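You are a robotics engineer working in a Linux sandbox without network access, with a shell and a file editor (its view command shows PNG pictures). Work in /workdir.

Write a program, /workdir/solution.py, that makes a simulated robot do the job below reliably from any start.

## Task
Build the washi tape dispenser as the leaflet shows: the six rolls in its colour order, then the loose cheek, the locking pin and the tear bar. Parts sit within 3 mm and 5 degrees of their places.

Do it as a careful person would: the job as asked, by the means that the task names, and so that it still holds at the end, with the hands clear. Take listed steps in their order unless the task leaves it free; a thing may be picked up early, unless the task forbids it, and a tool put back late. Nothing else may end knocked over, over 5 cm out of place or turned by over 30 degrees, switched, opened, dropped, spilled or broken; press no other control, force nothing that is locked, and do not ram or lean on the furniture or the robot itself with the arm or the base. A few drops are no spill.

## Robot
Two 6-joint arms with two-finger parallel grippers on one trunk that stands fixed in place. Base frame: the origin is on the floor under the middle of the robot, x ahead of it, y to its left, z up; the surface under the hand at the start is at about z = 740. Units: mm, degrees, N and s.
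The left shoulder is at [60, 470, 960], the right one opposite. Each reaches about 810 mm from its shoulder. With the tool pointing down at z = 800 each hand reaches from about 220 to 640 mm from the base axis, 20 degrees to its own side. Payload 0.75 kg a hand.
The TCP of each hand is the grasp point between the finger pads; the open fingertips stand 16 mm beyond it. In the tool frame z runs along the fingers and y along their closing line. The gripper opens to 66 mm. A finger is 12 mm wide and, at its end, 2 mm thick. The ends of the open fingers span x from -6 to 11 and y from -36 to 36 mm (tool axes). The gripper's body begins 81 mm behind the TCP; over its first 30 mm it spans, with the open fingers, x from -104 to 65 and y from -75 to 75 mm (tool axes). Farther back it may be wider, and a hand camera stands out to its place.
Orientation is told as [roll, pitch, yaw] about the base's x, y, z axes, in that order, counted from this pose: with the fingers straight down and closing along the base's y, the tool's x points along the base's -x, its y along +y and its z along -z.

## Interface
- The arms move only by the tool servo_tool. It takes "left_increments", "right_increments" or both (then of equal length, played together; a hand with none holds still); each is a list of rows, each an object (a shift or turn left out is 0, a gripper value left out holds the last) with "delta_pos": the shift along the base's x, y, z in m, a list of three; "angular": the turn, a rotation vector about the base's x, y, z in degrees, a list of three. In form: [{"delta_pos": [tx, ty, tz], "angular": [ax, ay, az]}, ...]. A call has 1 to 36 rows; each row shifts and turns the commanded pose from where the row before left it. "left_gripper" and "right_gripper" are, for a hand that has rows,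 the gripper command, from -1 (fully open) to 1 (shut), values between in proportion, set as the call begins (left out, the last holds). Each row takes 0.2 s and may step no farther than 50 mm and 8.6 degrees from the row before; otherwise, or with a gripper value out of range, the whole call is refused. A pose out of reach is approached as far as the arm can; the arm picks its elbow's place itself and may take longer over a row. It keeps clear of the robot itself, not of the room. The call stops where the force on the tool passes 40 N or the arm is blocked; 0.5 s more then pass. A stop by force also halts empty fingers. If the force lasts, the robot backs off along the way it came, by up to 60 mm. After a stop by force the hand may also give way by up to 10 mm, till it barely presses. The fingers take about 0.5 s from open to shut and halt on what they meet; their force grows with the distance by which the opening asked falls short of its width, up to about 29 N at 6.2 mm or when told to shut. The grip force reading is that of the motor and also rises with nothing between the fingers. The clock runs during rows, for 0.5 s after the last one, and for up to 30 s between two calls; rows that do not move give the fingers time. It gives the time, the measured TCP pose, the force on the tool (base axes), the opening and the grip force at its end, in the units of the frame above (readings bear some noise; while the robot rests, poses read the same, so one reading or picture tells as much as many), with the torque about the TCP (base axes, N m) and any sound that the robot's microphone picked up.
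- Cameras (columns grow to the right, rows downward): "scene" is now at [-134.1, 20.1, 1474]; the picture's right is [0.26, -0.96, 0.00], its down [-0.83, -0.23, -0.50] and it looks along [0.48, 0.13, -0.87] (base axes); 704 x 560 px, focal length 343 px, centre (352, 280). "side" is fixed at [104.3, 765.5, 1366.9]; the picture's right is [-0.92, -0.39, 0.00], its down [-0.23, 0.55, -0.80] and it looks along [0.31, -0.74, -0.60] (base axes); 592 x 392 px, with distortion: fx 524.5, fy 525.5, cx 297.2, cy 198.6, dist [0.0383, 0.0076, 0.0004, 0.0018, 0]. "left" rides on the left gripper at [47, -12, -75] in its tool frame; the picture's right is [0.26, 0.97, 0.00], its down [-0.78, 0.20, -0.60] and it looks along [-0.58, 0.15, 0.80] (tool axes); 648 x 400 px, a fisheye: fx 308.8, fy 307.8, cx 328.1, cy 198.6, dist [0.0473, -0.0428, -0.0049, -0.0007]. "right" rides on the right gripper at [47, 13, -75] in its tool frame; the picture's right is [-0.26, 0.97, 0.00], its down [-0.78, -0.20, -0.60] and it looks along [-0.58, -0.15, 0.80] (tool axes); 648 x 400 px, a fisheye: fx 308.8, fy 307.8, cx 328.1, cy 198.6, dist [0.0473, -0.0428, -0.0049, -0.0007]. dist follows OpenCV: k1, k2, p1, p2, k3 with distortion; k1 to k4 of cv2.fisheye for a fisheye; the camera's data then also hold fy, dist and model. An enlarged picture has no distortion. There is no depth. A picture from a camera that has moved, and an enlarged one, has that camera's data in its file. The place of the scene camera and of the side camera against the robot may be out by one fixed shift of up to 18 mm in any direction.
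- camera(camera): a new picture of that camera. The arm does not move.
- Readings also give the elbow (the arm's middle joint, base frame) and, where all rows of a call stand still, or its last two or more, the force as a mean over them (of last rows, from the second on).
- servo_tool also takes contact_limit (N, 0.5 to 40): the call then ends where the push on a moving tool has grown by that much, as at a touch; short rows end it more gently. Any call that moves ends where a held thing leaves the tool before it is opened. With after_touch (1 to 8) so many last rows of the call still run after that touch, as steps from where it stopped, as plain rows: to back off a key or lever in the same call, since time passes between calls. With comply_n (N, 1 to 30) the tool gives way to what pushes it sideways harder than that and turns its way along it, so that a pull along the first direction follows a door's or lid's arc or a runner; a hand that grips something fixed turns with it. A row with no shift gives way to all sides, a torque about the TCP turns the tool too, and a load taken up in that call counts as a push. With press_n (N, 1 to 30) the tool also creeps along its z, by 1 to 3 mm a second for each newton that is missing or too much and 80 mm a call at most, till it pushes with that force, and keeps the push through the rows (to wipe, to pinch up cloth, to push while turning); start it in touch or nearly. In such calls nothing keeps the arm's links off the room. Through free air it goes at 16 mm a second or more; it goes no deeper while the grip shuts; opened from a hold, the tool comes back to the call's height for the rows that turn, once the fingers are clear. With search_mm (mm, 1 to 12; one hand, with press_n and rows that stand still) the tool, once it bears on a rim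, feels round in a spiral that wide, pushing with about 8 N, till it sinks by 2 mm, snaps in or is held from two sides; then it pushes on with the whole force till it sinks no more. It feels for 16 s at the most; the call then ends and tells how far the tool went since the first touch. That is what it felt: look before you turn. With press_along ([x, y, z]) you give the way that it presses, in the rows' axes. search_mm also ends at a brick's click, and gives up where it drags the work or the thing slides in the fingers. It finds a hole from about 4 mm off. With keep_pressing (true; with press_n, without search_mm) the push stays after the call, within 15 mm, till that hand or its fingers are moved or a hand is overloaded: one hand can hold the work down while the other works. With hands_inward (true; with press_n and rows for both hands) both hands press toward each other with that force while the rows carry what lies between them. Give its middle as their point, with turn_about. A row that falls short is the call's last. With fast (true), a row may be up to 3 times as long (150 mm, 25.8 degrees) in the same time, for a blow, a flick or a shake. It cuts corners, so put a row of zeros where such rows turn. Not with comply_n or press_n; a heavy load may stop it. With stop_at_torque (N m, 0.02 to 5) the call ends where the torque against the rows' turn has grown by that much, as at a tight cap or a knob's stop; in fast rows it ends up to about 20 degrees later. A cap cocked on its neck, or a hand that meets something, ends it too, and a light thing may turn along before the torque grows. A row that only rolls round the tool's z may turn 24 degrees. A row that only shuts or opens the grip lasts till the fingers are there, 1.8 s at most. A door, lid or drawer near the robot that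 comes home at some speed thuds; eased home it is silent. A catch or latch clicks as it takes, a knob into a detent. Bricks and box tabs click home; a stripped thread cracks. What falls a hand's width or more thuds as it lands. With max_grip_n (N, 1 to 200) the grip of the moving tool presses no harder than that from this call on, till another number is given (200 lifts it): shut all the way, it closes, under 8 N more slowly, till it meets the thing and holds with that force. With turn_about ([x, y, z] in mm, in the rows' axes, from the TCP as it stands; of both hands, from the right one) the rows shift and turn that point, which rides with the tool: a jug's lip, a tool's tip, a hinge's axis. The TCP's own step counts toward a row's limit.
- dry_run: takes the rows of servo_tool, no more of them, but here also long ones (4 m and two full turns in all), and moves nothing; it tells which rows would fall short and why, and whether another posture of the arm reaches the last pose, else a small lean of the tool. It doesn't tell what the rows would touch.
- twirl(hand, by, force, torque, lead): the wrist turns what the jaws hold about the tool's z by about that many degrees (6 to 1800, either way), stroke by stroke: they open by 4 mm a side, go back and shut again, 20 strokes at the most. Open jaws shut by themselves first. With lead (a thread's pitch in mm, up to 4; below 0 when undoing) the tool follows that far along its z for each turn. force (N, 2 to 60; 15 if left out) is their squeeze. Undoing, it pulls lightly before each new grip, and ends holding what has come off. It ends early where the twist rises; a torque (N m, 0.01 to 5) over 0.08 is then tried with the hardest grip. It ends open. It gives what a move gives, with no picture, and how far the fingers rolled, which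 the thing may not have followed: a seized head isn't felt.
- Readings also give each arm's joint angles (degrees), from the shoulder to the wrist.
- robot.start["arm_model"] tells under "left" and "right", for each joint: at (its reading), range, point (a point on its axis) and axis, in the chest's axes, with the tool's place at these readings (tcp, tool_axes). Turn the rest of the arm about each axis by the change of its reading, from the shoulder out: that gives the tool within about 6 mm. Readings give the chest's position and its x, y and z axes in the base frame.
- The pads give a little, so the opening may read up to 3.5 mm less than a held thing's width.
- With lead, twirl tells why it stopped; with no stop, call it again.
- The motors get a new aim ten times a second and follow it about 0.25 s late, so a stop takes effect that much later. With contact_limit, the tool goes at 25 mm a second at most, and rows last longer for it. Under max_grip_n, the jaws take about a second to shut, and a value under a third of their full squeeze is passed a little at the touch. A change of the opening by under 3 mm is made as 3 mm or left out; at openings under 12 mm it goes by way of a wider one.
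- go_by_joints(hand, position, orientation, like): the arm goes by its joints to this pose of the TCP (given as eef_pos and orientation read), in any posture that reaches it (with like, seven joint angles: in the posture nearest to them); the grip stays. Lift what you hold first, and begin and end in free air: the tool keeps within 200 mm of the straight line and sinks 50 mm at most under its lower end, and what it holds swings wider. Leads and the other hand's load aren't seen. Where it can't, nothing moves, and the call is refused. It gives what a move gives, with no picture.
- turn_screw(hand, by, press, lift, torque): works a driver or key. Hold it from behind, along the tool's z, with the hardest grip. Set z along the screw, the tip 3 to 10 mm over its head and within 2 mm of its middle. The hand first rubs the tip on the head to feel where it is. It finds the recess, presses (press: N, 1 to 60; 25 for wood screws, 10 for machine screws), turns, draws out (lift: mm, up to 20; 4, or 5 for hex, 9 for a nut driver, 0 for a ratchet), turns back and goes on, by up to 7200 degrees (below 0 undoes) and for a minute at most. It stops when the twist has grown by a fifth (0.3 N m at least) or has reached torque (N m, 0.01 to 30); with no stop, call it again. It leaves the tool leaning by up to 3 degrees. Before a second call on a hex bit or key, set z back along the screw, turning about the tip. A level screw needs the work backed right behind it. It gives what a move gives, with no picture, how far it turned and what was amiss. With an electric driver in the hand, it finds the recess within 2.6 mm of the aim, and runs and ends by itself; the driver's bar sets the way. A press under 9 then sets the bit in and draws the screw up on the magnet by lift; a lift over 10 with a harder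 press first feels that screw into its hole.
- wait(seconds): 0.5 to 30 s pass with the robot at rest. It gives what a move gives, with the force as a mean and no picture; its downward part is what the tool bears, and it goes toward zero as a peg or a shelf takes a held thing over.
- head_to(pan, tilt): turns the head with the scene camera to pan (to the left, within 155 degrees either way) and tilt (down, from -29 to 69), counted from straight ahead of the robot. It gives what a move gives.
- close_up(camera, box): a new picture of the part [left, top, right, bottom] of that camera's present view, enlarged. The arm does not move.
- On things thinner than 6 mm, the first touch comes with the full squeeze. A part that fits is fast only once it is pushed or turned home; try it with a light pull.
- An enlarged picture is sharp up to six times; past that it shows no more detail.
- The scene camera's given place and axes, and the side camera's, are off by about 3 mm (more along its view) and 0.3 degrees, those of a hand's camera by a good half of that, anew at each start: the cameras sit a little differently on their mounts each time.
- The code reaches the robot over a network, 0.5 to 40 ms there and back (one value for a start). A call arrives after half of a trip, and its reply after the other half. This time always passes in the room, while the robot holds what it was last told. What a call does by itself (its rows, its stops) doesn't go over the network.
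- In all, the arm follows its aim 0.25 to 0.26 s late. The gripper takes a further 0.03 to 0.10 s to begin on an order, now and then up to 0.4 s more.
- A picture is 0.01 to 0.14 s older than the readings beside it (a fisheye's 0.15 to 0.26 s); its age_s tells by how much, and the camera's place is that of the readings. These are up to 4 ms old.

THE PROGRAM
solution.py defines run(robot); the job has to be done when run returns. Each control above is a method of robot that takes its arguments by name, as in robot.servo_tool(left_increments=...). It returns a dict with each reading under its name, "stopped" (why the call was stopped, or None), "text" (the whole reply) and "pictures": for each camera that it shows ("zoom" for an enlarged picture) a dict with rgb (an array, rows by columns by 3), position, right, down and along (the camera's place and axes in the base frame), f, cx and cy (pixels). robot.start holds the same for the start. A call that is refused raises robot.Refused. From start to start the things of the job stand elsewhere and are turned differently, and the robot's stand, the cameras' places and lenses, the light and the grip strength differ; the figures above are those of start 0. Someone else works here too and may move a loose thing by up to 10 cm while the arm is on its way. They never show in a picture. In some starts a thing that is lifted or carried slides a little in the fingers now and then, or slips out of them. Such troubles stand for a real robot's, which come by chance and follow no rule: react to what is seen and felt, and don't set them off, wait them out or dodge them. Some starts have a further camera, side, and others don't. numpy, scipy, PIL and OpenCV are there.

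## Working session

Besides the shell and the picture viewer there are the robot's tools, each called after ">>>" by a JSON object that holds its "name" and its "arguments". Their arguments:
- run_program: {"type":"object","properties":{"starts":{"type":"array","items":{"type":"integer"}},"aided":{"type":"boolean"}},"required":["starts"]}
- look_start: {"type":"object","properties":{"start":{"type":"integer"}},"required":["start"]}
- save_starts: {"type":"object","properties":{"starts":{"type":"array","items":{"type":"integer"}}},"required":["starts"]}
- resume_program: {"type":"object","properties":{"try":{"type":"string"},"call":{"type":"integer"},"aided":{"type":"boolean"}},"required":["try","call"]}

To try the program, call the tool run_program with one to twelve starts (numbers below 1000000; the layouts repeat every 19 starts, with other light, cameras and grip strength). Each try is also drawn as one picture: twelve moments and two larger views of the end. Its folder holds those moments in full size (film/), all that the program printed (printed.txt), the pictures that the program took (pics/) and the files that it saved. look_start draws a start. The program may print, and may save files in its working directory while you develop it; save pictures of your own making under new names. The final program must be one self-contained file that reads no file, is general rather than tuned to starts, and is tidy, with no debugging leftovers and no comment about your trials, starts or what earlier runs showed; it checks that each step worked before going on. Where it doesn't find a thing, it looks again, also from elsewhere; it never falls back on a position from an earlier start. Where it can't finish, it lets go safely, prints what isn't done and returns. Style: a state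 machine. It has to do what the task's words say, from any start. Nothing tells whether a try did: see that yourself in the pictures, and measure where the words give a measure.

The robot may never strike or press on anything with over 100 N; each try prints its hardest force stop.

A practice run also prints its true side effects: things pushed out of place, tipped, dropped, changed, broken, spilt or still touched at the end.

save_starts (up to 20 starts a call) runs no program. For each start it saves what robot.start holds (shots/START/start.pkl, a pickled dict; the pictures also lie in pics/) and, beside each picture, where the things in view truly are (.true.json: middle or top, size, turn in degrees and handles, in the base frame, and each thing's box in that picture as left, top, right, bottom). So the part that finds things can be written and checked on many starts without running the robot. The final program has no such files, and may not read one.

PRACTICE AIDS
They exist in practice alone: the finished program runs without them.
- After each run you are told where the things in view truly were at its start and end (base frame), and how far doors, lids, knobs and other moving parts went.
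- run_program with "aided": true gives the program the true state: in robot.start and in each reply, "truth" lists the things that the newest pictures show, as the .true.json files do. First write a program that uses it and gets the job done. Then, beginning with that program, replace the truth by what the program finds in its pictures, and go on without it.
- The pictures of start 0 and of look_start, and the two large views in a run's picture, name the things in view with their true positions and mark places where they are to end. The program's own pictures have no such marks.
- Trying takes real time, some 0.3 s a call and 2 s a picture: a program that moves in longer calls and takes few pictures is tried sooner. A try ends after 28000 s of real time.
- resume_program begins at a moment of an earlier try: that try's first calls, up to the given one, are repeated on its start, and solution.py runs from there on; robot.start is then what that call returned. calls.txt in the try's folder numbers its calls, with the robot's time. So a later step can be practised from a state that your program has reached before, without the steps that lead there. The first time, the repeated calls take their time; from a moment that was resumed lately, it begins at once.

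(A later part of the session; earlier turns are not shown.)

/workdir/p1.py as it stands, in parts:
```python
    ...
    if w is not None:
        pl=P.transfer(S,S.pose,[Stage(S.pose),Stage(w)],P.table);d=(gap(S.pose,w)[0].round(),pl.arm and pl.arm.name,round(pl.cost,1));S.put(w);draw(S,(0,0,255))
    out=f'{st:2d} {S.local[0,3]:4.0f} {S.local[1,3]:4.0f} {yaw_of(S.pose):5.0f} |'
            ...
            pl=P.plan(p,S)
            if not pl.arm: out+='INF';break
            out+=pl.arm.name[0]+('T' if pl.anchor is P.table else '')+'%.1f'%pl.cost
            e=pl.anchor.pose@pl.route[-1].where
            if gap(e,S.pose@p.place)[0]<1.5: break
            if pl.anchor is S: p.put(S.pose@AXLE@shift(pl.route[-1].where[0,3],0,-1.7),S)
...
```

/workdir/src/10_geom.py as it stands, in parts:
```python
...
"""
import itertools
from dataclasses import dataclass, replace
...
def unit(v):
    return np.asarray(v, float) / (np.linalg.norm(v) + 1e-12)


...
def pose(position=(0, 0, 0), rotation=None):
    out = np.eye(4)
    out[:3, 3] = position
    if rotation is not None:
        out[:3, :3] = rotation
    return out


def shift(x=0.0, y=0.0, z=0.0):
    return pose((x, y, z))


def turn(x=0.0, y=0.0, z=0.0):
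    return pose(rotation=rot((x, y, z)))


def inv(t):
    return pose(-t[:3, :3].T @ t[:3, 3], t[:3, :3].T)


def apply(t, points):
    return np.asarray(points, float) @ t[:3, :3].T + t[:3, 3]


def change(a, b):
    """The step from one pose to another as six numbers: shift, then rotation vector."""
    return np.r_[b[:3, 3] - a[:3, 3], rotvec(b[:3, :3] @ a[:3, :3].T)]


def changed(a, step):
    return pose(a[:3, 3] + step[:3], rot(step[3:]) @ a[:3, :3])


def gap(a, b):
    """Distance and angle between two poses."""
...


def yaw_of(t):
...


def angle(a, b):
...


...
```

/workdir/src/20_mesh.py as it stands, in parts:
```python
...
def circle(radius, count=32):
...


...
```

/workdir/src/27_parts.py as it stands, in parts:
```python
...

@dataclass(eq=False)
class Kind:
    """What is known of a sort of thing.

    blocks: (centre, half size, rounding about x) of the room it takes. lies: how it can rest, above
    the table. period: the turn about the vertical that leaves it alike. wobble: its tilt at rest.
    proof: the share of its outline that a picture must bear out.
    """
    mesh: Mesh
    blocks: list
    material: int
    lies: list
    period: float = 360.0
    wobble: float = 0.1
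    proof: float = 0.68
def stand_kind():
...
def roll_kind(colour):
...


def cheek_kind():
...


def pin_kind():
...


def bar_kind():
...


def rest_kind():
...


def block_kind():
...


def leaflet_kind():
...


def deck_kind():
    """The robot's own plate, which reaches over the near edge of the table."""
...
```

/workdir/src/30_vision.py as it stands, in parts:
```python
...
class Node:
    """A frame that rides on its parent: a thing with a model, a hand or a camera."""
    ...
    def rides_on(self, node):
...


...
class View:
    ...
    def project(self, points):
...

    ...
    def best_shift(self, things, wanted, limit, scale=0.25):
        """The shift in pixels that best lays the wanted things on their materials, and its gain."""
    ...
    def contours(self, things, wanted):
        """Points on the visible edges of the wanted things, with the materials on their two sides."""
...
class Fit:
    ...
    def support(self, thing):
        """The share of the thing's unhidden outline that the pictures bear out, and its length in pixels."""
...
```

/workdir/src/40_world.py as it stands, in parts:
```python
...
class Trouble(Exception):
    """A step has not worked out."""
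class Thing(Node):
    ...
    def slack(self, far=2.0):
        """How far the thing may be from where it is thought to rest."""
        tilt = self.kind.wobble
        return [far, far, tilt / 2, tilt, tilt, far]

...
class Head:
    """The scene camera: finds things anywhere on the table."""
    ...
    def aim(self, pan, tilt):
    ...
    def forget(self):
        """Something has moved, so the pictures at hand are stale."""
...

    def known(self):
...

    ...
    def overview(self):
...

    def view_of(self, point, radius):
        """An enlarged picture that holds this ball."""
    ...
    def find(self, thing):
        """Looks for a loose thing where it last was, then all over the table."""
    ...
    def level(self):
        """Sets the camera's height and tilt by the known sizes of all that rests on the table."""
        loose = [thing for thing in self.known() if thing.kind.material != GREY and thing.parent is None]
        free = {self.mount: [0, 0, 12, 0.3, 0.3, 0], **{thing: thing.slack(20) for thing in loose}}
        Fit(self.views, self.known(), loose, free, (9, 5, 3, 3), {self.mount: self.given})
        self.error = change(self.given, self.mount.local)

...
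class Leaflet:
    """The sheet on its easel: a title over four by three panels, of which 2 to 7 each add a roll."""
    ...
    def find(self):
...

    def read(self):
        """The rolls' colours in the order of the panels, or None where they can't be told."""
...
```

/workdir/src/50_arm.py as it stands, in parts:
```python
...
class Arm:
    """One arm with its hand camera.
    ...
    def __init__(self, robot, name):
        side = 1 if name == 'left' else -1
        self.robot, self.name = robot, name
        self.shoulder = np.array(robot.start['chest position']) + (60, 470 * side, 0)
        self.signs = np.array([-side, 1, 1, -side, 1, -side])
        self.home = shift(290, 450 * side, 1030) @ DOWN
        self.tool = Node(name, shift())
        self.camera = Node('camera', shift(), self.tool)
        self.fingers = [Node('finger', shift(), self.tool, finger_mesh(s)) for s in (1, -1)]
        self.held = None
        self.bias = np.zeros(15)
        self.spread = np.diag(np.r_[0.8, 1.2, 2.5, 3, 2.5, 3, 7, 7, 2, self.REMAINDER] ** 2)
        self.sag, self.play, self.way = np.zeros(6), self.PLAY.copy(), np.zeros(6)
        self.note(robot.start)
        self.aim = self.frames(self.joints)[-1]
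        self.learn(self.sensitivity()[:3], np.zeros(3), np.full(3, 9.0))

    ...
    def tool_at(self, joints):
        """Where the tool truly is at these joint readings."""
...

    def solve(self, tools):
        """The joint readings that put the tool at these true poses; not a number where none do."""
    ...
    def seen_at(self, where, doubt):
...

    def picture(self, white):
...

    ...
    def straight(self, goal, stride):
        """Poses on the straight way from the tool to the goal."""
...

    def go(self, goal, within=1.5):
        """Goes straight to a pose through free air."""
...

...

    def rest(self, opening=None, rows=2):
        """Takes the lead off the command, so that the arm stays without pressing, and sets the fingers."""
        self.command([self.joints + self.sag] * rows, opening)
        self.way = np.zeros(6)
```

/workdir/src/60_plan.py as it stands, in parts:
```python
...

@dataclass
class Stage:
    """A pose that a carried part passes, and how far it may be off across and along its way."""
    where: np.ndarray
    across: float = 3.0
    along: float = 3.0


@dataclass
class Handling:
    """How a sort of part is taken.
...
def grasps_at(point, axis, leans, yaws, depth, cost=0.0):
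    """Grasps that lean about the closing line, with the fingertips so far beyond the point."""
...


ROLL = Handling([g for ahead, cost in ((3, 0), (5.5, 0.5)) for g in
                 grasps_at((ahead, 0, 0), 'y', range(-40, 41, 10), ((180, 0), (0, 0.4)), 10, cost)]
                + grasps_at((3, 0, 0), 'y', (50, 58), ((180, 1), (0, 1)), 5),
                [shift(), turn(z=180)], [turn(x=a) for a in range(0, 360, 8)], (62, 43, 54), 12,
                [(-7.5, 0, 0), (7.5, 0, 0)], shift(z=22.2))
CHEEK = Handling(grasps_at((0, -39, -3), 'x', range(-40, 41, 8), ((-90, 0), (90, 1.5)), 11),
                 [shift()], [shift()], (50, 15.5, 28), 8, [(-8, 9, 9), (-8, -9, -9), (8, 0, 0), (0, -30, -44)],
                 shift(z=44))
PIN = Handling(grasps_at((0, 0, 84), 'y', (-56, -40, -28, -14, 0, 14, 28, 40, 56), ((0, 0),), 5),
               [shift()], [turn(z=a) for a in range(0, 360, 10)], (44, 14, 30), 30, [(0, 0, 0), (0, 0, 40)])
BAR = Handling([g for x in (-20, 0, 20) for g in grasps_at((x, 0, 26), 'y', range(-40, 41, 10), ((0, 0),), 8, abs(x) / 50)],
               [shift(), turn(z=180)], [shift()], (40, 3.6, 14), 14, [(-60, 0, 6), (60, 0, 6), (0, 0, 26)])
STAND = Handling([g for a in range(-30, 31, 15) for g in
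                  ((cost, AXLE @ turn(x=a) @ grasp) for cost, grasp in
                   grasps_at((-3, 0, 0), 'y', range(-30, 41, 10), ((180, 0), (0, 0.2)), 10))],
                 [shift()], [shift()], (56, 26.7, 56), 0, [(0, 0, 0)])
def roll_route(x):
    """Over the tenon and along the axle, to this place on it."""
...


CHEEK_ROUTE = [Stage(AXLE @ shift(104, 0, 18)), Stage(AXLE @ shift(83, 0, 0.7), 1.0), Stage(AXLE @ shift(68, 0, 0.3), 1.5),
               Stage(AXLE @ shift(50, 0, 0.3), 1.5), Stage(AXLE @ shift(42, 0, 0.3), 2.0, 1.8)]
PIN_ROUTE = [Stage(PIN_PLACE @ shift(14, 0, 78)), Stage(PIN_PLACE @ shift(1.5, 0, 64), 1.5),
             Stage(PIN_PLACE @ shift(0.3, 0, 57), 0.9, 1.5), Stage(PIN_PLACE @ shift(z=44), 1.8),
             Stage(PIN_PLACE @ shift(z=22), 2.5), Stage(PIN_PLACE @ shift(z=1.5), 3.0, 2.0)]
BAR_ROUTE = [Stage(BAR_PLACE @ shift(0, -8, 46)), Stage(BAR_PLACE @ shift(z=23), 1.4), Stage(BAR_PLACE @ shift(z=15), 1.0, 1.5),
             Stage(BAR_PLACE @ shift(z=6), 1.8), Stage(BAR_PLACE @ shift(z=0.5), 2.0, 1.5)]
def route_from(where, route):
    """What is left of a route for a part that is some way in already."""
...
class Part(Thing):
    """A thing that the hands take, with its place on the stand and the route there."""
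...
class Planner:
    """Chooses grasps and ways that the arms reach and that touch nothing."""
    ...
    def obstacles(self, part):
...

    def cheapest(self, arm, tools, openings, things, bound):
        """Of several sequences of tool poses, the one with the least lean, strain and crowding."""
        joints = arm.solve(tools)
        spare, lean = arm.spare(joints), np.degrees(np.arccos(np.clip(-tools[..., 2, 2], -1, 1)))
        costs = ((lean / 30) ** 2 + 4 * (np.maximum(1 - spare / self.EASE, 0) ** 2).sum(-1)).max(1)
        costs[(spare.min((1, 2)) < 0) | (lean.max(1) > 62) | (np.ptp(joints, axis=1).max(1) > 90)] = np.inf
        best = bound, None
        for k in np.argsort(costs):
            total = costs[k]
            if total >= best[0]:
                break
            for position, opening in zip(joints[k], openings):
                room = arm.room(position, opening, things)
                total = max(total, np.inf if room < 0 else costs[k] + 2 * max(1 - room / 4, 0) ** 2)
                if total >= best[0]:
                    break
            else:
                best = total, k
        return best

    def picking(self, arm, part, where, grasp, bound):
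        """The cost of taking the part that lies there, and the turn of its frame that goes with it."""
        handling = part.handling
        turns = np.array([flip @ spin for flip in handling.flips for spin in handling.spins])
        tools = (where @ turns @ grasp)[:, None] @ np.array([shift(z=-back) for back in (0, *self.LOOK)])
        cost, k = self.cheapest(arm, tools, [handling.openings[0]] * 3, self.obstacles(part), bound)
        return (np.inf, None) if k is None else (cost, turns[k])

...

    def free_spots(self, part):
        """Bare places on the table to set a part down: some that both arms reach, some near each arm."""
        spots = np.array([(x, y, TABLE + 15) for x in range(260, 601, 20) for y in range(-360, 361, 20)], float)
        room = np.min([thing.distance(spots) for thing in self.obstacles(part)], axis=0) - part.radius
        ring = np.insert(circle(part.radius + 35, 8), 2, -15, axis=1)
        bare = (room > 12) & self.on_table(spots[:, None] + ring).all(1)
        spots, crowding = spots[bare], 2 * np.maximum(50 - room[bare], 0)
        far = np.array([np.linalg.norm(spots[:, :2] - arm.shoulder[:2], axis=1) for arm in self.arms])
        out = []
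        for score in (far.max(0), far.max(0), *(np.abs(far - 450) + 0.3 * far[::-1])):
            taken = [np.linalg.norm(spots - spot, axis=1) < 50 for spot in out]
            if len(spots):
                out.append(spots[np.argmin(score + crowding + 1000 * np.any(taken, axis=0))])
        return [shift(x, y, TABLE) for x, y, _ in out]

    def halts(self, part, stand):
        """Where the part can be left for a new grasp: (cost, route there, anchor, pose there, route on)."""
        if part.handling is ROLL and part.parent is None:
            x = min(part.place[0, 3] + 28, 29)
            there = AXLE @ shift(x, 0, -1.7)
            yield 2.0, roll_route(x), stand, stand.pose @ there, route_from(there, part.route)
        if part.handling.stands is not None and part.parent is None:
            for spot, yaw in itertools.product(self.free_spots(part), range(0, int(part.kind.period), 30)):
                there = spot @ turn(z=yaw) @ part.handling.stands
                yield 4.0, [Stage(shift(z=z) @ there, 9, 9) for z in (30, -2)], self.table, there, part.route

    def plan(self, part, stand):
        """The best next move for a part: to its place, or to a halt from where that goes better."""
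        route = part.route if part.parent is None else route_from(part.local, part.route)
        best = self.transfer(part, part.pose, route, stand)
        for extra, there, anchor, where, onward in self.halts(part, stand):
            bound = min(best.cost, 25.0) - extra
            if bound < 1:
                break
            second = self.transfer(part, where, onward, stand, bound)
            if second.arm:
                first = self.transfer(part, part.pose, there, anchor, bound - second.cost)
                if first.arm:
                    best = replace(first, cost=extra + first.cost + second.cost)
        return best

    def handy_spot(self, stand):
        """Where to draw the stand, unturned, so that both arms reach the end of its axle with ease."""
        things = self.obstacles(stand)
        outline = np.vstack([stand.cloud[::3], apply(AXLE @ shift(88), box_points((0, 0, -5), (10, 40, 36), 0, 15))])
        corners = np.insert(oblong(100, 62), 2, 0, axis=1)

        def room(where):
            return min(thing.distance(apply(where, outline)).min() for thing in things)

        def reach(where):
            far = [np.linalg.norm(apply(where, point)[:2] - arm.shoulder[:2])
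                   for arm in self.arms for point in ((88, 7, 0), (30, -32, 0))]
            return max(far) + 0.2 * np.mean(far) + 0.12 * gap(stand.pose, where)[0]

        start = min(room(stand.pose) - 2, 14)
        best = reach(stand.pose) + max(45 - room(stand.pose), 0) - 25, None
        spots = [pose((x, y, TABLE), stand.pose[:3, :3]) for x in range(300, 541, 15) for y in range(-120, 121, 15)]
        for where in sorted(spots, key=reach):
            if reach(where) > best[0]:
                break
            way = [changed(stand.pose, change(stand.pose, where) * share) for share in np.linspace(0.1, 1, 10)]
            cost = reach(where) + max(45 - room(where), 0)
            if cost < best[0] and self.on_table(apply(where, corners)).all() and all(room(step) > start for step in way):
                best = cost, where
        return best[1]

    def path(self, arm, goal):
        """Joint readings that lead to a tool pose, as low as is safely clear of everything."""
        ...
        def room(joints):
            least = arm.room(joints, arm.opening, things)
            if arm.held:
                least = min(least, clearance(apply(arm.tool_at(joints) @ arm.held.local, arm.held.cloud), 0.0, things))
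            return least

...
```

View /workdir/pics/a.png

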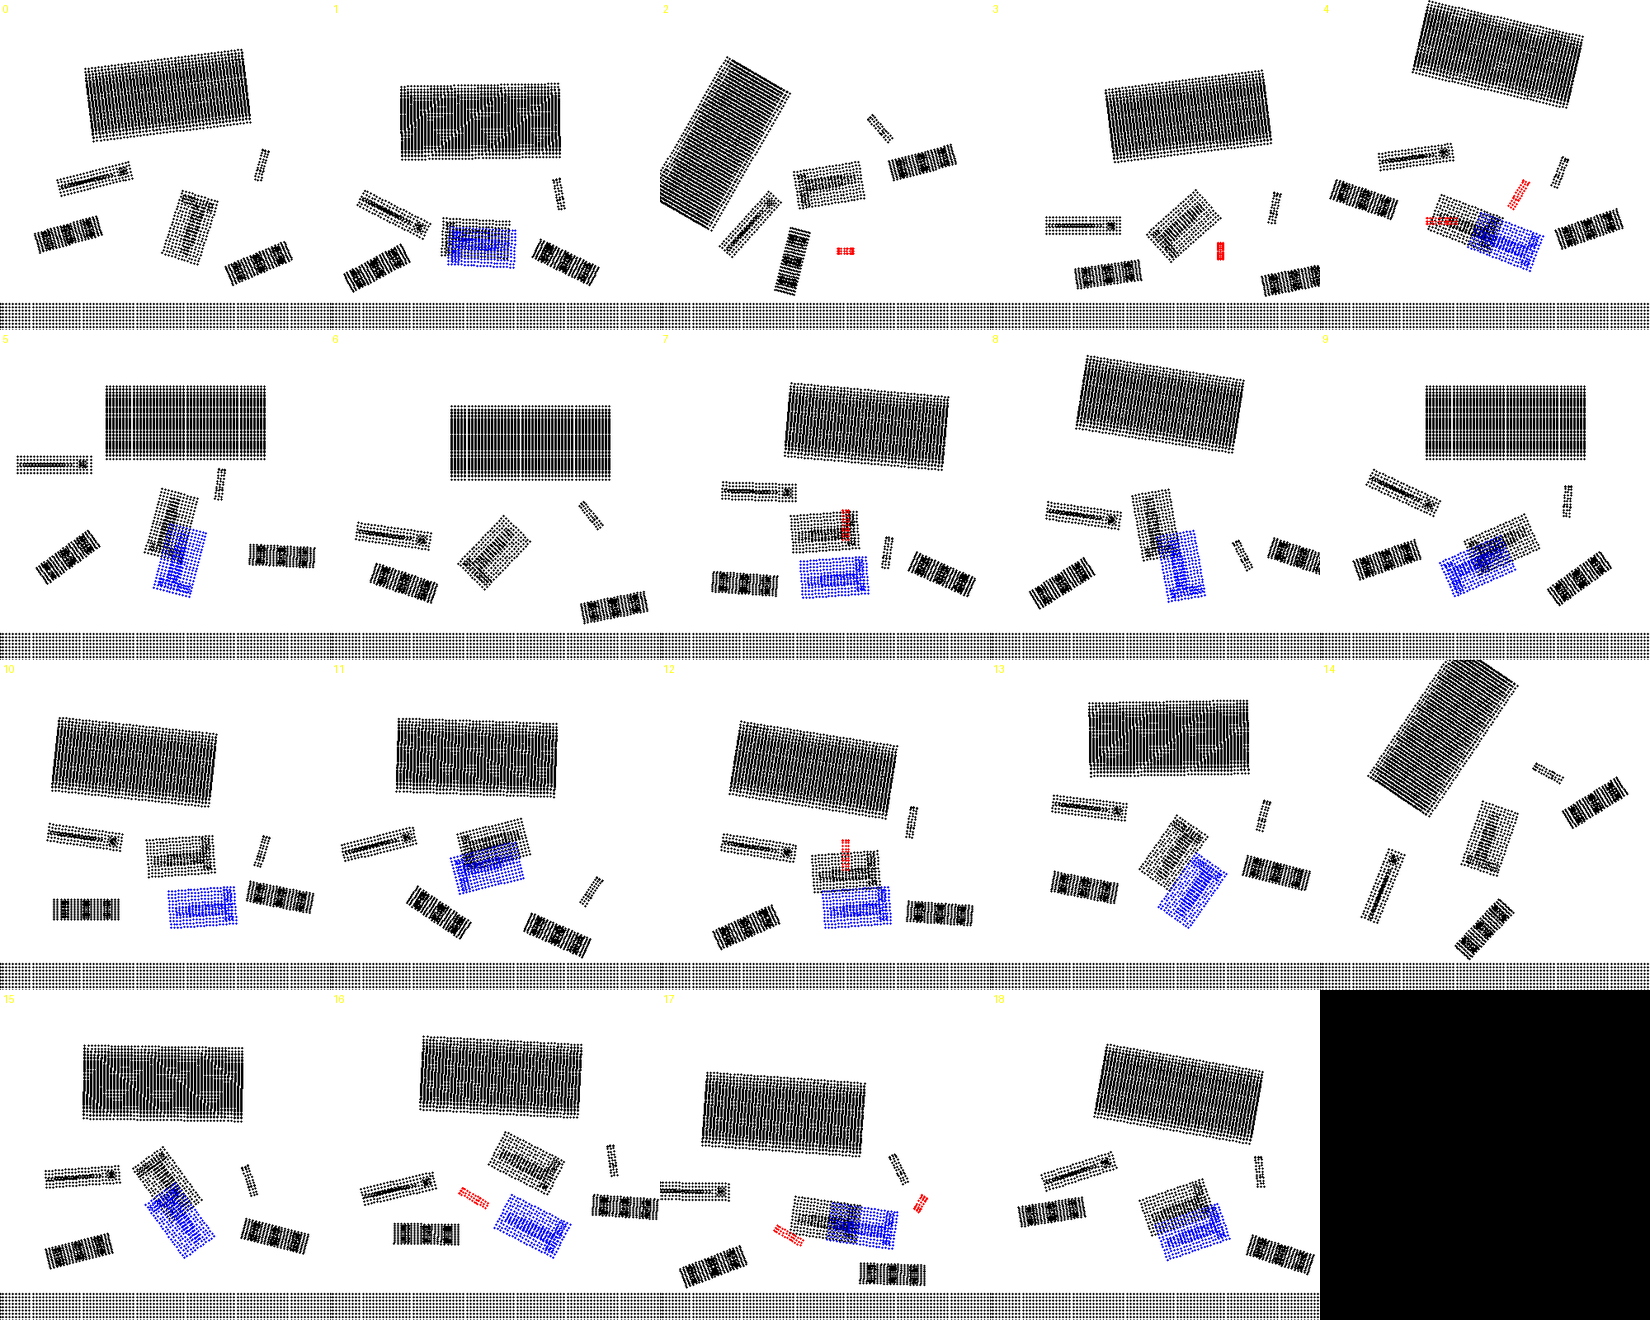

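```bash
cd /workdir && python3 - <<'E'
p='src/60_plan.py';s=open(p).read()
a=s.index("    def picking(self");b=s.index("    def free_spots(")
s=s[:a]+'''    def taking(self, part, where, holds):
        """For each hold that works on the part lying there: its cost, and the turn of the part's frame for it."""
        handling, things, out = part.handling, self.obstacles(part), {}
        turns = np.array([flip @ spin for flip in handling.flips for spin in handling.spins])
        backs = np.array([shift(z=-back) for back in (0, *self.LOOK)])
        for hold in holds:
            cost, k = self.cheapest(hold.arm, (where @ turns @ hold.grasp)[:, None] @ backs, [handling.openings[0]] * 3, things)
            if k is not None:
                out[hold] = cost, turns[k]
        return out

    def putting(self, part, route, anchor, holds):
        """For each hold that works along the route: its cost, and the route with the part turned to suit."""
        handling, things, out = part.handling, self.obstacles(part), {}
        turns = np.array(handling.spins if len(handling.spins) > 1 else handling.flips)
        stages, (_, shut, loose) = anchor.pose @ np.array([stage.where for stage in route[::-1]]), handling.openings
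        for hold in holds:
            tools = stages @ (turns @ hold.grasp)[:, None]
            tools = np.concatenate([tools[:, :1], tools[:, :1] @ shift(z=-45), tools], axis=1)
            cost, k = self.cheapest(hold.arm, tools, [loose] * 2 + [shut] * len(route), things)
            if k is not None:
                out[hold] = cost, [replace(stage, where=stage.where @ turns[k]) for stage in route]
        return out

    @staticmethod
    def joined(takes, puts, anchor):
        plans = [Plan(hold.cost + takes[hold][0] + puts[hold][0], hold, takes[hold][1], puts[hold][1], anchor)
                 for hold in takes if hold in puts]
        return min(plans, key=lambda plan: plan.cost, default=Plan(np.inf))

    def holds(self, part):
        return [Hold(arm, cost, grasp) for arm in self.arms for cost, grasp in part.handling.grasps]

    def transfer(self, part, where, route, anchor):
        """The best plan to take the part from there along the route."""
        takes = self.taking(part, where, self.holds(part))
        return self.joined(takes, self.putting(part, route, anchor, takes), anchor)

'''+s[b:]
a=s.index("    def halts(self");b=s.index("    def handy_spot(")
s=s[:a]+'''    def plan(self, part, stand):
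        """The best next move for a part: to its place, or to a halt where a better grasp can be taken."""
        if part.parent is stand:
            return self.transfer(part, part.pose, route_from(part.local, part.route), stand)
        holds = self.holds(part)
        takes, puts = self.taking(part, part.pose, holds), self.putting(part, part.route, stand, holds)
        best = self.joined(takes, puts, stand)
        if part.handling is ROLL and best.cost > 3:
            x = min(part.place[0, 3] + 28, 29)
            first = self.joined(takes, self.putting(part, roll_route(x), stand, takes), stand)
            there = AXLE @ shift(x, 0, -1.7)
            cost = 2 + first.cost + self.transfer(part, stand.pose @ there, route_from(there, part.route), stand).cost
            best = replace(first, cost=cost) if cost < best.cost else best
        if part.handling.stands is not None and best.cost > 6:
            easy = lambda found: sorted(found, key=lambda hold: hold.cost + found[hold][0])[:12]
            for spot, yaw in itertools.product(self.free_spots(part), range(0, int(part.kind.period), 30)):
                there = spot @ turn(z=yaw) @ part.handling.stands
                cost = 5 + self.joined(self.taking(part, there, easy(puts)), puts, stand).cost
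                if cost < best.cost:
                    route = [Stage(shift(z=z) @ there, 9, 9) for z in (30, -2)]
                    first = self.joined(takes, self.putting(part, route, self.table, easy(takes)), self.table)
                    best = replace(first, cost=cost + first.cost) if cost + first.cost < best.cost else best
        return best

'''+s[b:]
s=s.replace("def cheapest(self, arm, tools, openings, things, bound):","def cheapest(self, arm, tools, openings, things):").replace("best = bound, None","best = 14.0, None")
s=s.replace('''@dataclass
class Plan:
    """Which arm takes the part how, and its route, which is given in the anchor's frame."""
    cost: float
    arm: Arm = None
    relabel: np.ndarray = None
    grasp: np.ndarray = None
''','''@dataclass(eq=False)
class Hold:
    arm: Arm
    cost: float
    grasp: np.ndarray


@dataclass
class Plan:
    """How a part is held, the turn of its frame that goes with it, and its route in the anchor's frame."""
    cost: float
    hold: Hold = None
    relabel: np.ndarray = None
''')
s=s.replace("""CHEEK = Handling(grasps_at((0, -39, -3), 'x', range(-40, 41, 8), ((-90, 0), (90, 1.5)), 11),
""","""CHEEK = Handling(grasps_at((0, -39, -3), 'x', range(-56, 57, 8), ((-90, 0), (90, 1.5)), 11)
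                 + grasps_at((0, 19, 14), 'x', range(-56, 57, 8), ((90, 0.5), (-90, 1.5)), 11),
""")
s=s.replace("""        best = reach(stand.pose) + max(45 - room(stand.pose), 0) - 25, None""","""        best = reach(stand.pose) + crowding(stand.pose) - 25, None""").replace("cost = reach(where) + max(45 - room(where), 0)","cost = reach(where) + crowding(where)")
s=s.replace("""        def reach(where):""","""        def crowding(where):
            return np.interp(room(where), (0, 22, 45), (70, 12, 0))

        def reach(where):""")
open(p,'w').write(s)
p='p1.py';s=open(p).read()
s=s.replace("pl.arm and pl.arm.name","pl.hold and pl.hold.arm.name").replace("not pl.arm","not pl.hold").replace("pl.arm.name[0]","pl.hold.arm.name[0]").replace("<1.5: break","<2.5: break")
open(p,'w').write(s)
E
cat > src/70_job.py <<'E'
# ---------------------------------------------------------------- the hand cameras

def refit(view, things, wanted, free, node, steps, limit, always=False):
    """Fits the wanted things; if the picture doesn't bear out the first, also from other starts of one frame."""
    start = {frame: frame.local for frame in free}

    def fitted(local, reaches):
        for frame in free:
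            frame.local = start[frame]
        node.local = local
        fit = Fit([view], things, wanted, free, reaches, start)
        return sum(fit.support(thing)[1] for thing in wanted), fit, {frame: frame.local for frame in free}

    tried = [fitted(node.local, (14, 9, 5, 3))]
    if always or tried[0][1].support(wanted[0])[0] < 0.75:
        for frame in free:
            frame.local = start[frame]
        starts = []
        for step in steps:
            node.local = changed(start[node], np.array(step, float))
            pixels, gain = view.best_shift(things, wanted, limit)
            camera = view.camera.pose
            move = camera[:3, :2] @ pixels * apply(inv(camera), wanted[0].centre)[2] / view.f
            node.put(pose(-move if view.camera.rides_on(node) else move) @ node.pose, node.parent)
            starts.append((gain, node.local))
        tried += [fitted(local, (24, 14, 9, 5, 3)) for _, local in sorted(starts, key=lambda item: -item[0])[:3]]
    _, fit, found = max(tried, key=lambda item: item[0])
    for frame in free:
        frame.local = found[frame]
    return fit


class HandEye:
    """Tells by a hand's camera where the hand is against the things, and how a part lies in it."""

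    SLIDES = [(x, 0, z, 0, a, 0) for x in (-6, 0, 6) for z in (-5, 0, 5, 10) for a in (-24, -12, 0, 12, 24)]

    def __init__(self, head):
        self.head = head

    def look(self, arm, target=None):
        view, things = arm.picture(self.head.white), self.head.known() + arm.fingers
        if arm.held:
            self.in_hand(arm, view, things)
        if target:
            self.against(arm, view, things, target)

    def in_hand(self, arm, view, things):
        fit = refit(view, things, [arm.held], {arm.grip: [3, 1.5, 3, 2, 6, 2]}, arm.grip, self.SLIDES, 12)
        if fit.support(arm.held)[0] < 0.45:
            raise Trouble(f'the {arm.held.name} is not seen in the {arm.name} hand')

    def against(self, arm, view, things, target):
        doubt = arm.doubt()
        near = [target] + [thing for thing in self.head.known() if thing not in (target, arm.held)
                           and thing.kind.material != GREY and np.linalg.norm(thing.centre - target.centre) < 150]
        free = {arm.tool: 1.5 * doubt, **{thing: thing.slack(0.5 if thing.kind.material == TEAL else 1.5) for thing in near}}
        before = {frame: frame.local for frame in free}
        rolls = [np.r_[0, 0, 0, arm.tool.pose[:3, 2] * a] for a in ((0, -4, 4, -8, 8) if doubt[3:].max() > 1.5 else (0,))]
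        limit = 25 + 5 * doubt[:3].max() + 12 * doubt[3:].max()
        fit = refit(view, things, near, free, arm.tool, rolls, limit, doubt[:3].max() > 2.5)
        share, length = fit.support(target)
        if share < 0.5 or length < 100:
            for frame in free:
                frame.local = before[frame]
            raise Trouble(f'the {target.name} is not where it was')
        arm.seen_at(arm.tool.local, fit.doubt[arm.tool])


# ---------------------------------------------------------------- the job

class Job:
    """The state machine: each state does one step, checks it and returns the next state."""

    HEAD_POSES = ((0, 52), (22, 48), (-22, 48), (0, 62))
    TRIES = 9

    def __init__(self, robot):
        self.robot = robot
        self.arms = [Arm(robot, 'left'), Arm(robot, 'right')]
        self.stand = Part('stand', stand_kind(), STAND)
        self.rolls = {colour: Part(colour + ' roll', roll_kind(colour), ROLL) for colour in COLOURS}
        self.rest = [Part('cheek', cheek_kind(), CHEEK, CHEEK_PLACE, CHEEK_ROUTE),
                     Part('pin', pin_kind(), PIN, PIN_PLACE, PIN_ROUTE),
                     Part('tear bar', bar_kind(), BAR, BAR_PLACE, BAR_ROUTE)]
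        self.holders = [Thing('block', block_kind()), Thing('rest', rest_kind()), Thing('rest', rest_kind())]
        sheet, deck = Thing('leaflet', leaflet_kind()), Thing('deck', deck_kind())
        deck.put(shift(30, 0, 820))
        self.head = Head(robot, [self.stand, *self.rolls.values(), *self.rest, *self.holders, sheet, deck])
        self.leaflet, self.eye = Leaflet(self.head, sheet), HandEye(self.head)
        self.planner = Planner(self.arms, self.head.known, self.head.free_table)
        self.order, self.part, self.plan, self.arm = [], None, None, None
        self.tries, self.troubles, self.drawn = Counter(), 0, False

    def run(self):
        state = self.survey
        while state:
            try:
                state = state()
            except (Trouble, self.robot.Refused) as trouble:
                print(f'{state.__name__}: {trouble}')
                self.troubles += 1
                state = self.recover if self.troubles < 25 else self.finish

    # states

    def survey(self):
        """Parks the arms, reads the leaflet and finds everything."""
        self.park()
        for pan, tilt in self.HEAD_POSES:
            self.head.aim(pan, tilt)
            if not self.leaflet.thing.located:
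                self.leaflet.find()
            self.find_loose()
            colours = self.leaflet.read() if self.leaflet.thing.located else None
            if colours and self.stand.located:
                break
        else:
            print('The stand or the leaflet is not to be found.')
            return self.finish
        for colour, place, lead in zip(colours, ROLL_PLACES, ROLL_LEADS):
            self.rolls[colour].place, self.rolls[colour].route = place, roll_route(place[0, 3] + lead)
        self.order = [self.rolls[colour] for colour in colours] + self.rest
        return self.choose

    def choose(self):
        """Checks what is on the stand and picks the first part that isn't in its place."""
        self.head.forget()
        self.inspect()
        self.part = next((part for part in self.order if not self.settled(part)), None)
        if self.part is None or self.tries[self.part] >= self.TRIES:
            return self.finish
        self.tries[self.part] += 1
        if self.part.parent is None and not self.head.find(self.part):
            return self.search
        if not self.drawn and not self.mounted():
            return self.draw_near
        return self.prepare

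    def search(self):
        """Looks for a missing part again, with the head turned elsewhere."""
        for pan, tilt in self.HEAD_POSES[1:] + self.HEAD_POSES[:1]:
            self.head.aim(pan, tilt)
            if not self.part.located:
                self.head.find(self.part)
        if not self.part.located:
            raise Trouble(f'the {self.part.name} is not to be found')
        return self.prepare

    def draw_near(self):
        """Draws the empty stand by its axle to where both arms work on it with ease."""
        self.drawn = True
        spot = self.planner.handy_spot(self.stand)
        if spot is None:
            return self.prepare
        plan = self.planner.transfer(self.stand, self.stand.pose, [Stage(self.stand.pose), Stage(spot)], self.planner.table)
        if plan.hold is None:
            return self.prepare
        self.arm = arm = plan.hold.arm
        self.grasp(arm, self.stand, plan.hold.grasp)
        grasp = inv(self.stand.pose) @ arm.tool.pose
        arm.drag(spot @ grasp)
        self.stand.put(shift(*(arm.tool.pose @ inv(grasp))[:2, 3], TABLE) @ turn(z=yaw_of(spot)))
        self.let_go(arm, STAND.openings[2])
        self.park()
        return self.choose

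    def prepare(self):
        self.plan = self.planner.plan(self.part, self.stand)
        if self.plan.hold is None:
            raise Trouble(f'no arm can take the {self.part.name}')
        self.arm = self.plan.hold.arm
        self.part.local = self.part.local @ self.plan.relabel
        return self.pick

    def pick(self):
        arm, part = self.arm, self.part
        on_stand = part.parent is self.stand
        self.grasp(arm, part, self.plan.hold.grasp)
        arm.take(part)
        if not on_stand and not arm.feel(shift(z=part.handling.lift) @ arm.tool.pose, 6, 2.0):
            raise Trouble(f'the {part.name} does not come free')
        self.eye.look(arm)
        return self.insert if on_stand else self.carry

    def carry(self):
        arm, part, plan = self.arm, self.part, self.plan
        arm.follow(self.planner.path(arm, self.tool_for(plan.route[0])))
        self.check_grip()
        self.eye.look(arm, self.stand if plan.anchor is self.stand else None)
        return self.insert

    def insert(self):
        """Leads the part from stage to stage; where it is held up, it goes one stage back."""
        route, k, setbacks = self.plan.route, 1, 0
        while k < len(route):
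            if self.bring(route[k]):
                k += 1
            else:
                k, setbacks = max(k - 1, 0), setbacks + 1
                if setbacks > 4:
                    raise Trouble(f'the {self.part.name} does not go in')
        return self.release

    def release(self):
        arm, part = self.arm, self.part
        part.put(part.pose, self.stand if self.plan.anchor is self.stand else None)
        self.let_go(arm, part.handling.openings[2])
        self.park()
        return self.choose

    def recover(self):
        """After a step that failed: frees the hand, parks and looks over the table again."""
        arm = self.arm
        if arm and arm.held and arm.opening < 0.5 * arm.held.handling.openings[1]:
            arm.held.put(None)
            arm.held = None
        if arm and arm.held:
            return self.release
        if arm:
            self.let_go(arm, max(arm.opening + 10, 40))
        self.park()
        if not self.order:
            return self.survey
        self.head.forget()
        self.find_loose()
        return self.choose

    def finish(self):
        missing = [part.name for part in self.order if not self.seated(part, 3.0)] if self.order else ['all parts']
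        print('Not in place: ' + ', '.join(missing) if missing else 'The dispenser is built.')

    # steps that the states share

    def park(self):
        for arm in self.arms:
            if gap(arm.tool.pose, arm.home)[0] > 40:
                arm.follow(self.planner.path(arm, arm.home))

    def mounted(self):
        return [part for part in self.order if part.parent is self.stand]

    def find_loose(self):
        cheek, pin, bar = self.rest
        block, *rests = self.holders
        for group in ([*self.rolls.values(), cheek], [self.stand, block], [pin, bar, *rests]):
            for thing in group:
                if thing.parent is None:
                    self.head.find(thing)
            self.head.level()

    def inspect(self):
        """Measures the stand and the parts on it; a part that isn't seen there counts as loose."""
        stand = self.stand
        if not self.head.find(stand):
            raise Trouble('the stand is not to be found')
        view, mounted = self.head.view_of(stand.centre, 115), self.mounted()
        fit = Fit([view], self.head.known(), [stand] + mounted, {thing: thing.slack() for thing in [stand] + mounted}, (10, 6, 4, 3))
        for part in mounted:
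            share, length = fit.support(part)
            if share < 0.4 and part is self.part:
                part.put(None)

    def seated(self, part, within):
        if part.parent is not self.stand:
            return False
        axes = {id(ROLL): [0], id(PIN): [2], id(CHEEK): [0, 2], id(BAR): [0, 2]}[id(part.handling)]
        tilt = max(90 - abs(90 - angle(part.local[:3, k], part.place[:3, k])) for k in axes)
        return np.linalg.norm(apply(part.local, part.middle) - apply(part.place, part.middle)) < within and tilt < 5

    def settled(self, part):
        """In its place, or as good as further tries would get it."""
        return self.seated(part, 2.4 if self.tries[part] < 4 else 4.0)

    def grasp(self, arm, part, grasp):
        """Comes up to the part, looking twice, and shuts the fingers on it."""
        wide, width, _ = part.handling.openings
        far, near = (shift(z=-back) for back in self.planner.LOOK)
        arm.follow(self.planner.path(arm, part.pose @ grasp @ far), opening=wide)
        self.eye.look(arm, part)
        arm.go(part.pose @ grasp @ near)
        self.eye.look(arm, part)
        arm.go(part.pose @ grasp @ near @ shift(z=3), 1.0)
        if not arm.feel(part.pose @ grasp, 6, 0.8):
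            raise Trouble(f'the fingers are held up at the {part.name}')
        arm.rest(0, 5)
        if abs(arm.opening - width) > 1.5 + 0.08 * width:
            raise Trouble(f'the fingers have not got the {part.name}')

    def check_grip(self):
        if self.arm.opening < 0.5 * self.part.handling.openings[1]:
            raise Trouble(f'the {self.part.name} has left the fingers')

    def tool_for(self, stage):
        return self.plan.anchor.pose @ stage.where @ inv(self.part.pose) @ self.arm.tool.pose

    def bring(self, stage):
        """Moves the held part to a stage and looks, till it is there; tells whether it got there."""
        arm, part, anchor = self.arm, self.part, self.plan.anchor
        before, last = (anchor.pose @ s.where for s in self.plan.route[-2:])
        way = unit(last[:3, 3] - before[:3, 3])
        for slack in (1.0, 1.0, 1.3, 1.7):
            free = arm.feel(self.tool_for(stage), 5)
            self.check_grip()
            self.eye.look(arm, anchor if anchor is self.stand else None)
            miss = apply(part.pose, part.handling.keys) - apply(anchor.pose @ stage.where, part.handling.keys)
            along, across = (miss @ way).mean(), np.linalg.norm(np.cross(miss, way), axis=1).max()
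            if abs(along) < slack * stage.along and across < slack * stage.across:
                return True
            if not free and along < -stage.along and slack > 1:
                break
        return False

    def let_go(self, arm, opening):
        arm.held = None
        arm.rest(opening, 4)
        arm.feel(arm.tool.pose @ shift(z=-24), 8, 2.0)
        arm.go(arm.tool.pose @ shift(z=-21), 5)


def run(robot):
    Job(robot).run()
E
python3 - <<'E'
p='/workdir/src/50_arm.py';s=open(p).read()
s=s.replace("""        self.held = None
        self.bias""","""        self.grip, self.held = Node('grip', shift(), self.tool), None
        self.bias""")
s=s.replace("""    def rest(self, opening""","""    def drag(self, goal):
        \"\"\"Draws something heavy to a pose: the command runs ahead till the load follows.\"\"\"
        way, sag = self.straight(goal, 8), self.sag.copy()
        for where in way + way[-1:] * 4:
            self.follow([self.solve(where)], 0.7)
            if gap(self.tool.pose, goal)[0] < 6 or gap(self.tool.pose, where)[0] > 30:
                break
        self.sag = sag

    def take(self, part):
        \"\"\"From now on the part rides between the fingers.\"\"\"
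        self.grip.local, self.held = shift(), part
        part.put(part.pose, self.grip)

    def rest(self, opening""")
open(p,'w').write(s)
p='/workdir/src/60_plan.py';s=open(p).read()
s=s.replace("apply(arm.tool_at(joints) @ arm.held.local,","apply(arm.tool_at(joints) @ arm.grip.local @ arm.held.local,")
s=s.replace("CHEEK_ROUTE = [","# Rolls that follow push the earlier ones inward rather than outward, so the last ones are set a little short.\nROLL_LEADS = (0, -0.2, 0, 0.3, 0.8, 1.3)\nCHEEK_ROUTE = [")
open(p,'w').write(s)
p='/workdir/src/40_world.py';s=open(p).read()
s=s.replace("""        tilt = self.kind.wobble
        return""","""        if self.parent is not None:
            return [far, far / 2, far / 2, 1.5, 1.5, 1.5]
        tilt = self.kind.wobble
        return""")
s=s.replace("""        Fit(self.views, self.known(), loose, free, (9, 5, 3, 3), {self.mount: self.given})""","""        Fit(self.views, self.known(), loose, free, (9, 5, 3), {self.mount: self.given})""")
open(p,'w').write(s)
E
sed -i 's/^import itertools/import itertools\nfrom collections import Counter/' src/10_geom.py
cat > src/90_dev.py <<'E'


# ================================================================ DEV
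import time as _time, pickle as _pickle, traceback as _tb
np.set_printoptions(linewidth=200, suppress=True, precision=1)
_D = dict(n=0, f=open('dev.txt', 'w'), moves=[], truth={}, t=0, views=[])
def _log(*a):
    print('%6.1f' % _D['t'], *a, file=_D['f'], flush=True)
def _overlay(v, things, wanted):
    im = np.ascontiguousarray(v.rgb).copy()
    for c in v.contours(things, wanted):
        for p, pl in zip(v.project(apply(c.thing.pose, c.model)), c.plain):
            cv2.circle(im, tuple(np.round(p * 8).astype(int).tolist()), 7, (0, 255, 255) if pl else (255, 0, 255), -1, cv2.LINE_AA, 3)
    return im
def _save(v, things, tag):
    _D['n'] += 1
    cv2.imwrite('o%03d_%s.jpg' % (_D['n'], tag.replace(' ', '')), _overlay(v, things, [t for t in things if t.name not in ('finger', 'deck')])[..., ::-1], [1, 80])
    return _D['n']
class _Robot:
    def __init__(s, r): s.r = r; s.start = r.start; s.Refused = r.Refused; s.calls = 0
    def __getattr__(s, n):
        def call(**k):
            s.calls += 1
            r = getattr(s.r, n)(**k); _D['t'] = r.get('t', _D['t']); _D['calls'] = s.calls
            if r.get('truth'): _D['truth'] = r['truth']
            if n == 'servo_tool':
                _D['reply'] = r
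                if r['stopped'] or 'reach' in r['text'] or 'sound' in r['text'] or 'heard' in r['text']:
                    _log('NOTE', r['stopped'], [l for l in r['text'].split('\n') if not l.startswith(('left', 'right', 'chest', 'head', 't:', 'truth'))])
            return r
        return call
_refit = refit
def refit(view, things, wanted, free, node, *a, **k):
    before = node.local; fit = _refit(view, things, wanted, free, node, *a, **k)
    _D['last'] = _D.get('last', '') + ' | %s %.2f/%d %s' % (wanted[0].name, *fit.support(wanted[0]), change(before, node.local))
    _D['view'] = view, things
    return fit
_look = HandEye.look
def look(s, arm, target=None):
    _D['last'] = ''; job = _D['job']; _D['view'] = None
    try: _look(s, arm, target)
    finally:
        if _D['view']:
            n = _save(*_D['view'], arm.name)
            rel = ''
            if arm.held and target: 
                m = inv(target.pose) @ arm.held.pose; rel = 'at %s' % m[:3, 3]
            _log('look', n, 'c%d' % _D['calls'], _D['last'], rel, 'w', arm.opening)
HandEye.look = look
_follow = Arm.follow
def follow(s, path, *a, **k):
    q0, sag, play = s.joints.copy(), s.sag.copy(), s.play.copy()
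    _follow(s, path, *a, **k)
    _D['moves'].append((s.name, _D['t'], q0, np.array(path)[-1], s.joints.copy(), sag, play, s.way.copy(), len(path), a, s.held is not None, _D['reply'][s.name + '_ft_force'], change(s.tool_at(np.array(path)[-1]), s.tool.pose)))
    if len(path) > 4: _log('travel', s.name, len(path), 'miss', _D['moves'][-1][-1])
Arm.follow = follow
_feel = Arm.feel
def feel(s, goal, *a, **k):
    n = _D['calls']; ok = _feel(s, goal, *a, **k)
    _log('  feel', ok, _D['calls'] - n, change(goal, s.tool.pose), 'F', _D['reply'][s.name + '_ft_force'])
    return ok
Arm.feel = feel
_inspect = Job.inspect
def inspect(s):
    _inspect(s); n = _save(s.head.view_of(s.stand.centre, 115), s.head.known(), 'scene')
    _log('inspect', n, *['%s %s%s' % (p.name, apply(p.local, p.middle) - apply(p.place, p.middle), '' if s.seated(p, 2.4) else ' OFF') for p in s.mounted()])
Job.inspect = inspect
def _wrap(name):
    f = getattr(Job, name)
    def g(s):
        t0 = _time.process_time(); _log('==', name, s.part.name if s.part else '', 'call', _D.get('calls', 0))
        try: out = f(s)
        except Exception as e:
            _log('TROUBLE', repr(e)); print('[%s c%d n%d]' % (s.part.name if s.part else '', _D.get('calls', 0), _D['n']), end=' '); raise
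        if name in ('survey', 'recover') and s.head.whole:
            n = _save(s.head.overview(), s.head.known(), 'all'); _log('found', n, s.head.error, 'missing', [t.name for t in s.head.things if not t.located])
        if name == 'prepare':
            h = s.plan.hold; lean = lambda t: round(angle(t[:3, 2], (0, 0, -1)))
            _log('plan', h.arm.name, round(s.plan.cost, 1), s.plan.anchor.name, s.plan.route[-1].where[:3, 3], 'lean', lean(s.part.pose @ h.grasp), lean(s.plan.anchor.pose @ s.plan.route[-1].where @ h.grasp), 'cpu', round(_time.process_time() - t0, 1))
        return out
    g.__name__ = name; setattr(Job, name, g)
for _n in 'survey choose search draw_near prepare pick carry insert release recover finish'.split():
    if hasattr(Job, _n): _wrap(_n)
def run(robot):
    job = _D['job'] = Job(_Robot(robot))
    try: job.run()
    except Exception: print(_tb.format_exc()[-900:]); _log(_tb.format_exc())
    _pickle.dump(_D['moves'], open('moves.pkl', 'wb'))
    for a in job.arms: _log(a.name, 'bias', a.bias[:9], 'play', a.play * 10)
    print('calls', _D.get('calls'), 'looks', _D['n'], 'cpu', round(_time.process_time()))
E
cat > build.py <<'E'
import glob,sys
fs=sorted(glob.glob('/workdir/src/[1-8]*.py'))+(['/workdir/src/90_dev.py'] if 'final' not in sys.argv else [])
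s='\n\n\n'.join(open(f).read().strip('\n') for f in fs)+'\n'
compile(s,'solution.py','exec');open('/workdir/solution.py','w').write(s);print(len(s.split('\n')),'lines')
E
python3 build.py; python3 p1.py 2 3 4 14 17
```

```text
1688 lines
 2  496   44   -81 | r5.4 l6.0l1.5 l6.9l2.4 r1.8 l6.5r2.1 r1.4 r3.8 l2.7 l0.2 15s
 3  387  -21   -48 | r1.2 r1.1 lT6.8r0.6 r0.7 r4.3 r1.1 r1.5 l1.8 l0.2 17s
 4  345  -15    69 | r4.4l1.1 l0.6 l0.6 r3.6 l0.6 r3.6 INF l0.4 l0.7 131.0 left 0.0 12s
14  465   15   -19 | r4.0 r2.4 r4.2 r2.7 r2.4 r2.5 r8.1 l2.4 l0.8 55.0 left 0.9 8s
17  345  -45    82 | rT10.5r3.0 l0.8 l1.4 r2.0 l0.7 l2.7 rT7.9l0.1 l0.0 l0.9 104.0 left 0.2 16s
```

>>> {"name": "run_program", "arguments": {"starts": [0]}}

```text
start 0: the program ran to its end; ended at 556 s after 405 calls; force stops 0; side effects: none; picture: runs/012_start0/film.png
truly, at the start (base frame, mm): dispenser stand middle [383.0, -12.0, 782.0], turned 162.0 degrees; washi roll middle [288.0, -195.0, 767.0], turned -67.0 degrees; washi roll middle [380.0, 260.0, 767.0], turned -74.0 degrees; washi roll middle [350.0, 366.0, 767.0], turned -74.0 degrees; washi roll middle [309.0, -246.0, 767.0], turned -67.0 degrees; washi roll middle [365.0, 313.0, 767.0], turned -74.0 degrees; washi roll middle [267.0, -144.0, 767.0], turned -67.0 degrees; loose cheek middle [549.0, -203.0, 776.0], turned -105.0 degrees; locking pin middle [532.0, 168.0, 790.0], turned -76.0 degrees; tear bar middle [507.0, 263.0, 776.0], turned -76.0 degrees; roll rest middle [288.0, -195.0, 745.0], turned -67.0 degrees; roll rest middle [365.0, 313.0, 745.0], turned -74.0 degrees; parts block middle [513.0, 241.0, 753.0], turned -76.0 degrees; leaflet middle [729.0, 47.0, 873.0], turned -83.0 degrees
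truly, at the end (base frame, mm): dispenser stand middle [383.0, -12.0, 782.0], turned 162.0 degrees; washi roll middle [430.0, -34.0, 794.0], turned 72.0 degrees; washi roll middle [380.0, 260.0, 767.0], turned -74.0 degrees; washi roll middle [350.0, 366.0, 767.0], turned -74.0 degrees; washi roll middle [310.0, -245.0, 767.0], turned 15.0 degrees; washi roll middle [365.0, 313.0, 767.0], turned -74.0 degrees; washi roll middle [268.0, -144.0, 767.0], turned 23.0 degrees; loose cheek middle [549.0, -203.0, 776.0], turned -105.0 degrees; locking pin middle [532.0, 168.0, 790.0], turned -76.0 degrees; tear bar middle [507.0, 263.0, 776.0], turned -76.0 degrees; roll rest middle [365.0, 313.0, 745.0], turned -74.0 degrees; roll rest middle [289.0, -195.0, 745.0], turned -67.0 degrees; parts block middle [513.0, 241.0, 753.0], turned -76.0 degrees
[blue roll c34 n4] draw_near: the fingers are held up at the stand
[yellow roll c171 n22] pick: the yellow roll is not where it was
[yellow roll c192 n25] pick: the yellow roll is not where it was
[yellow roll c215 n28] pick: the yellow roll is not where it was
[yellow roll c239 n31] pick: the yellow roll is not where it was
[yellow roll c262 n34] pick: the yellow roll is not where it was
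[yellow roll c284 n37] pick: the yellow roll is not where it was
[yellow roll c308 n40] pick: the yellow roll is not where it was
[yellow roll c329 n43] pick: the yellow roll is not where it was
[yellow roll c351 n46] pick: the yellow roll is not where it was
[blue roll c384 n50] pick: the fingers are held up at the blue roll
Not in place: yellow roll, red roll, green roll, purple roll, orange roll, cheek, pin, tear bar
calls 405 looks 52 cpu 97
```

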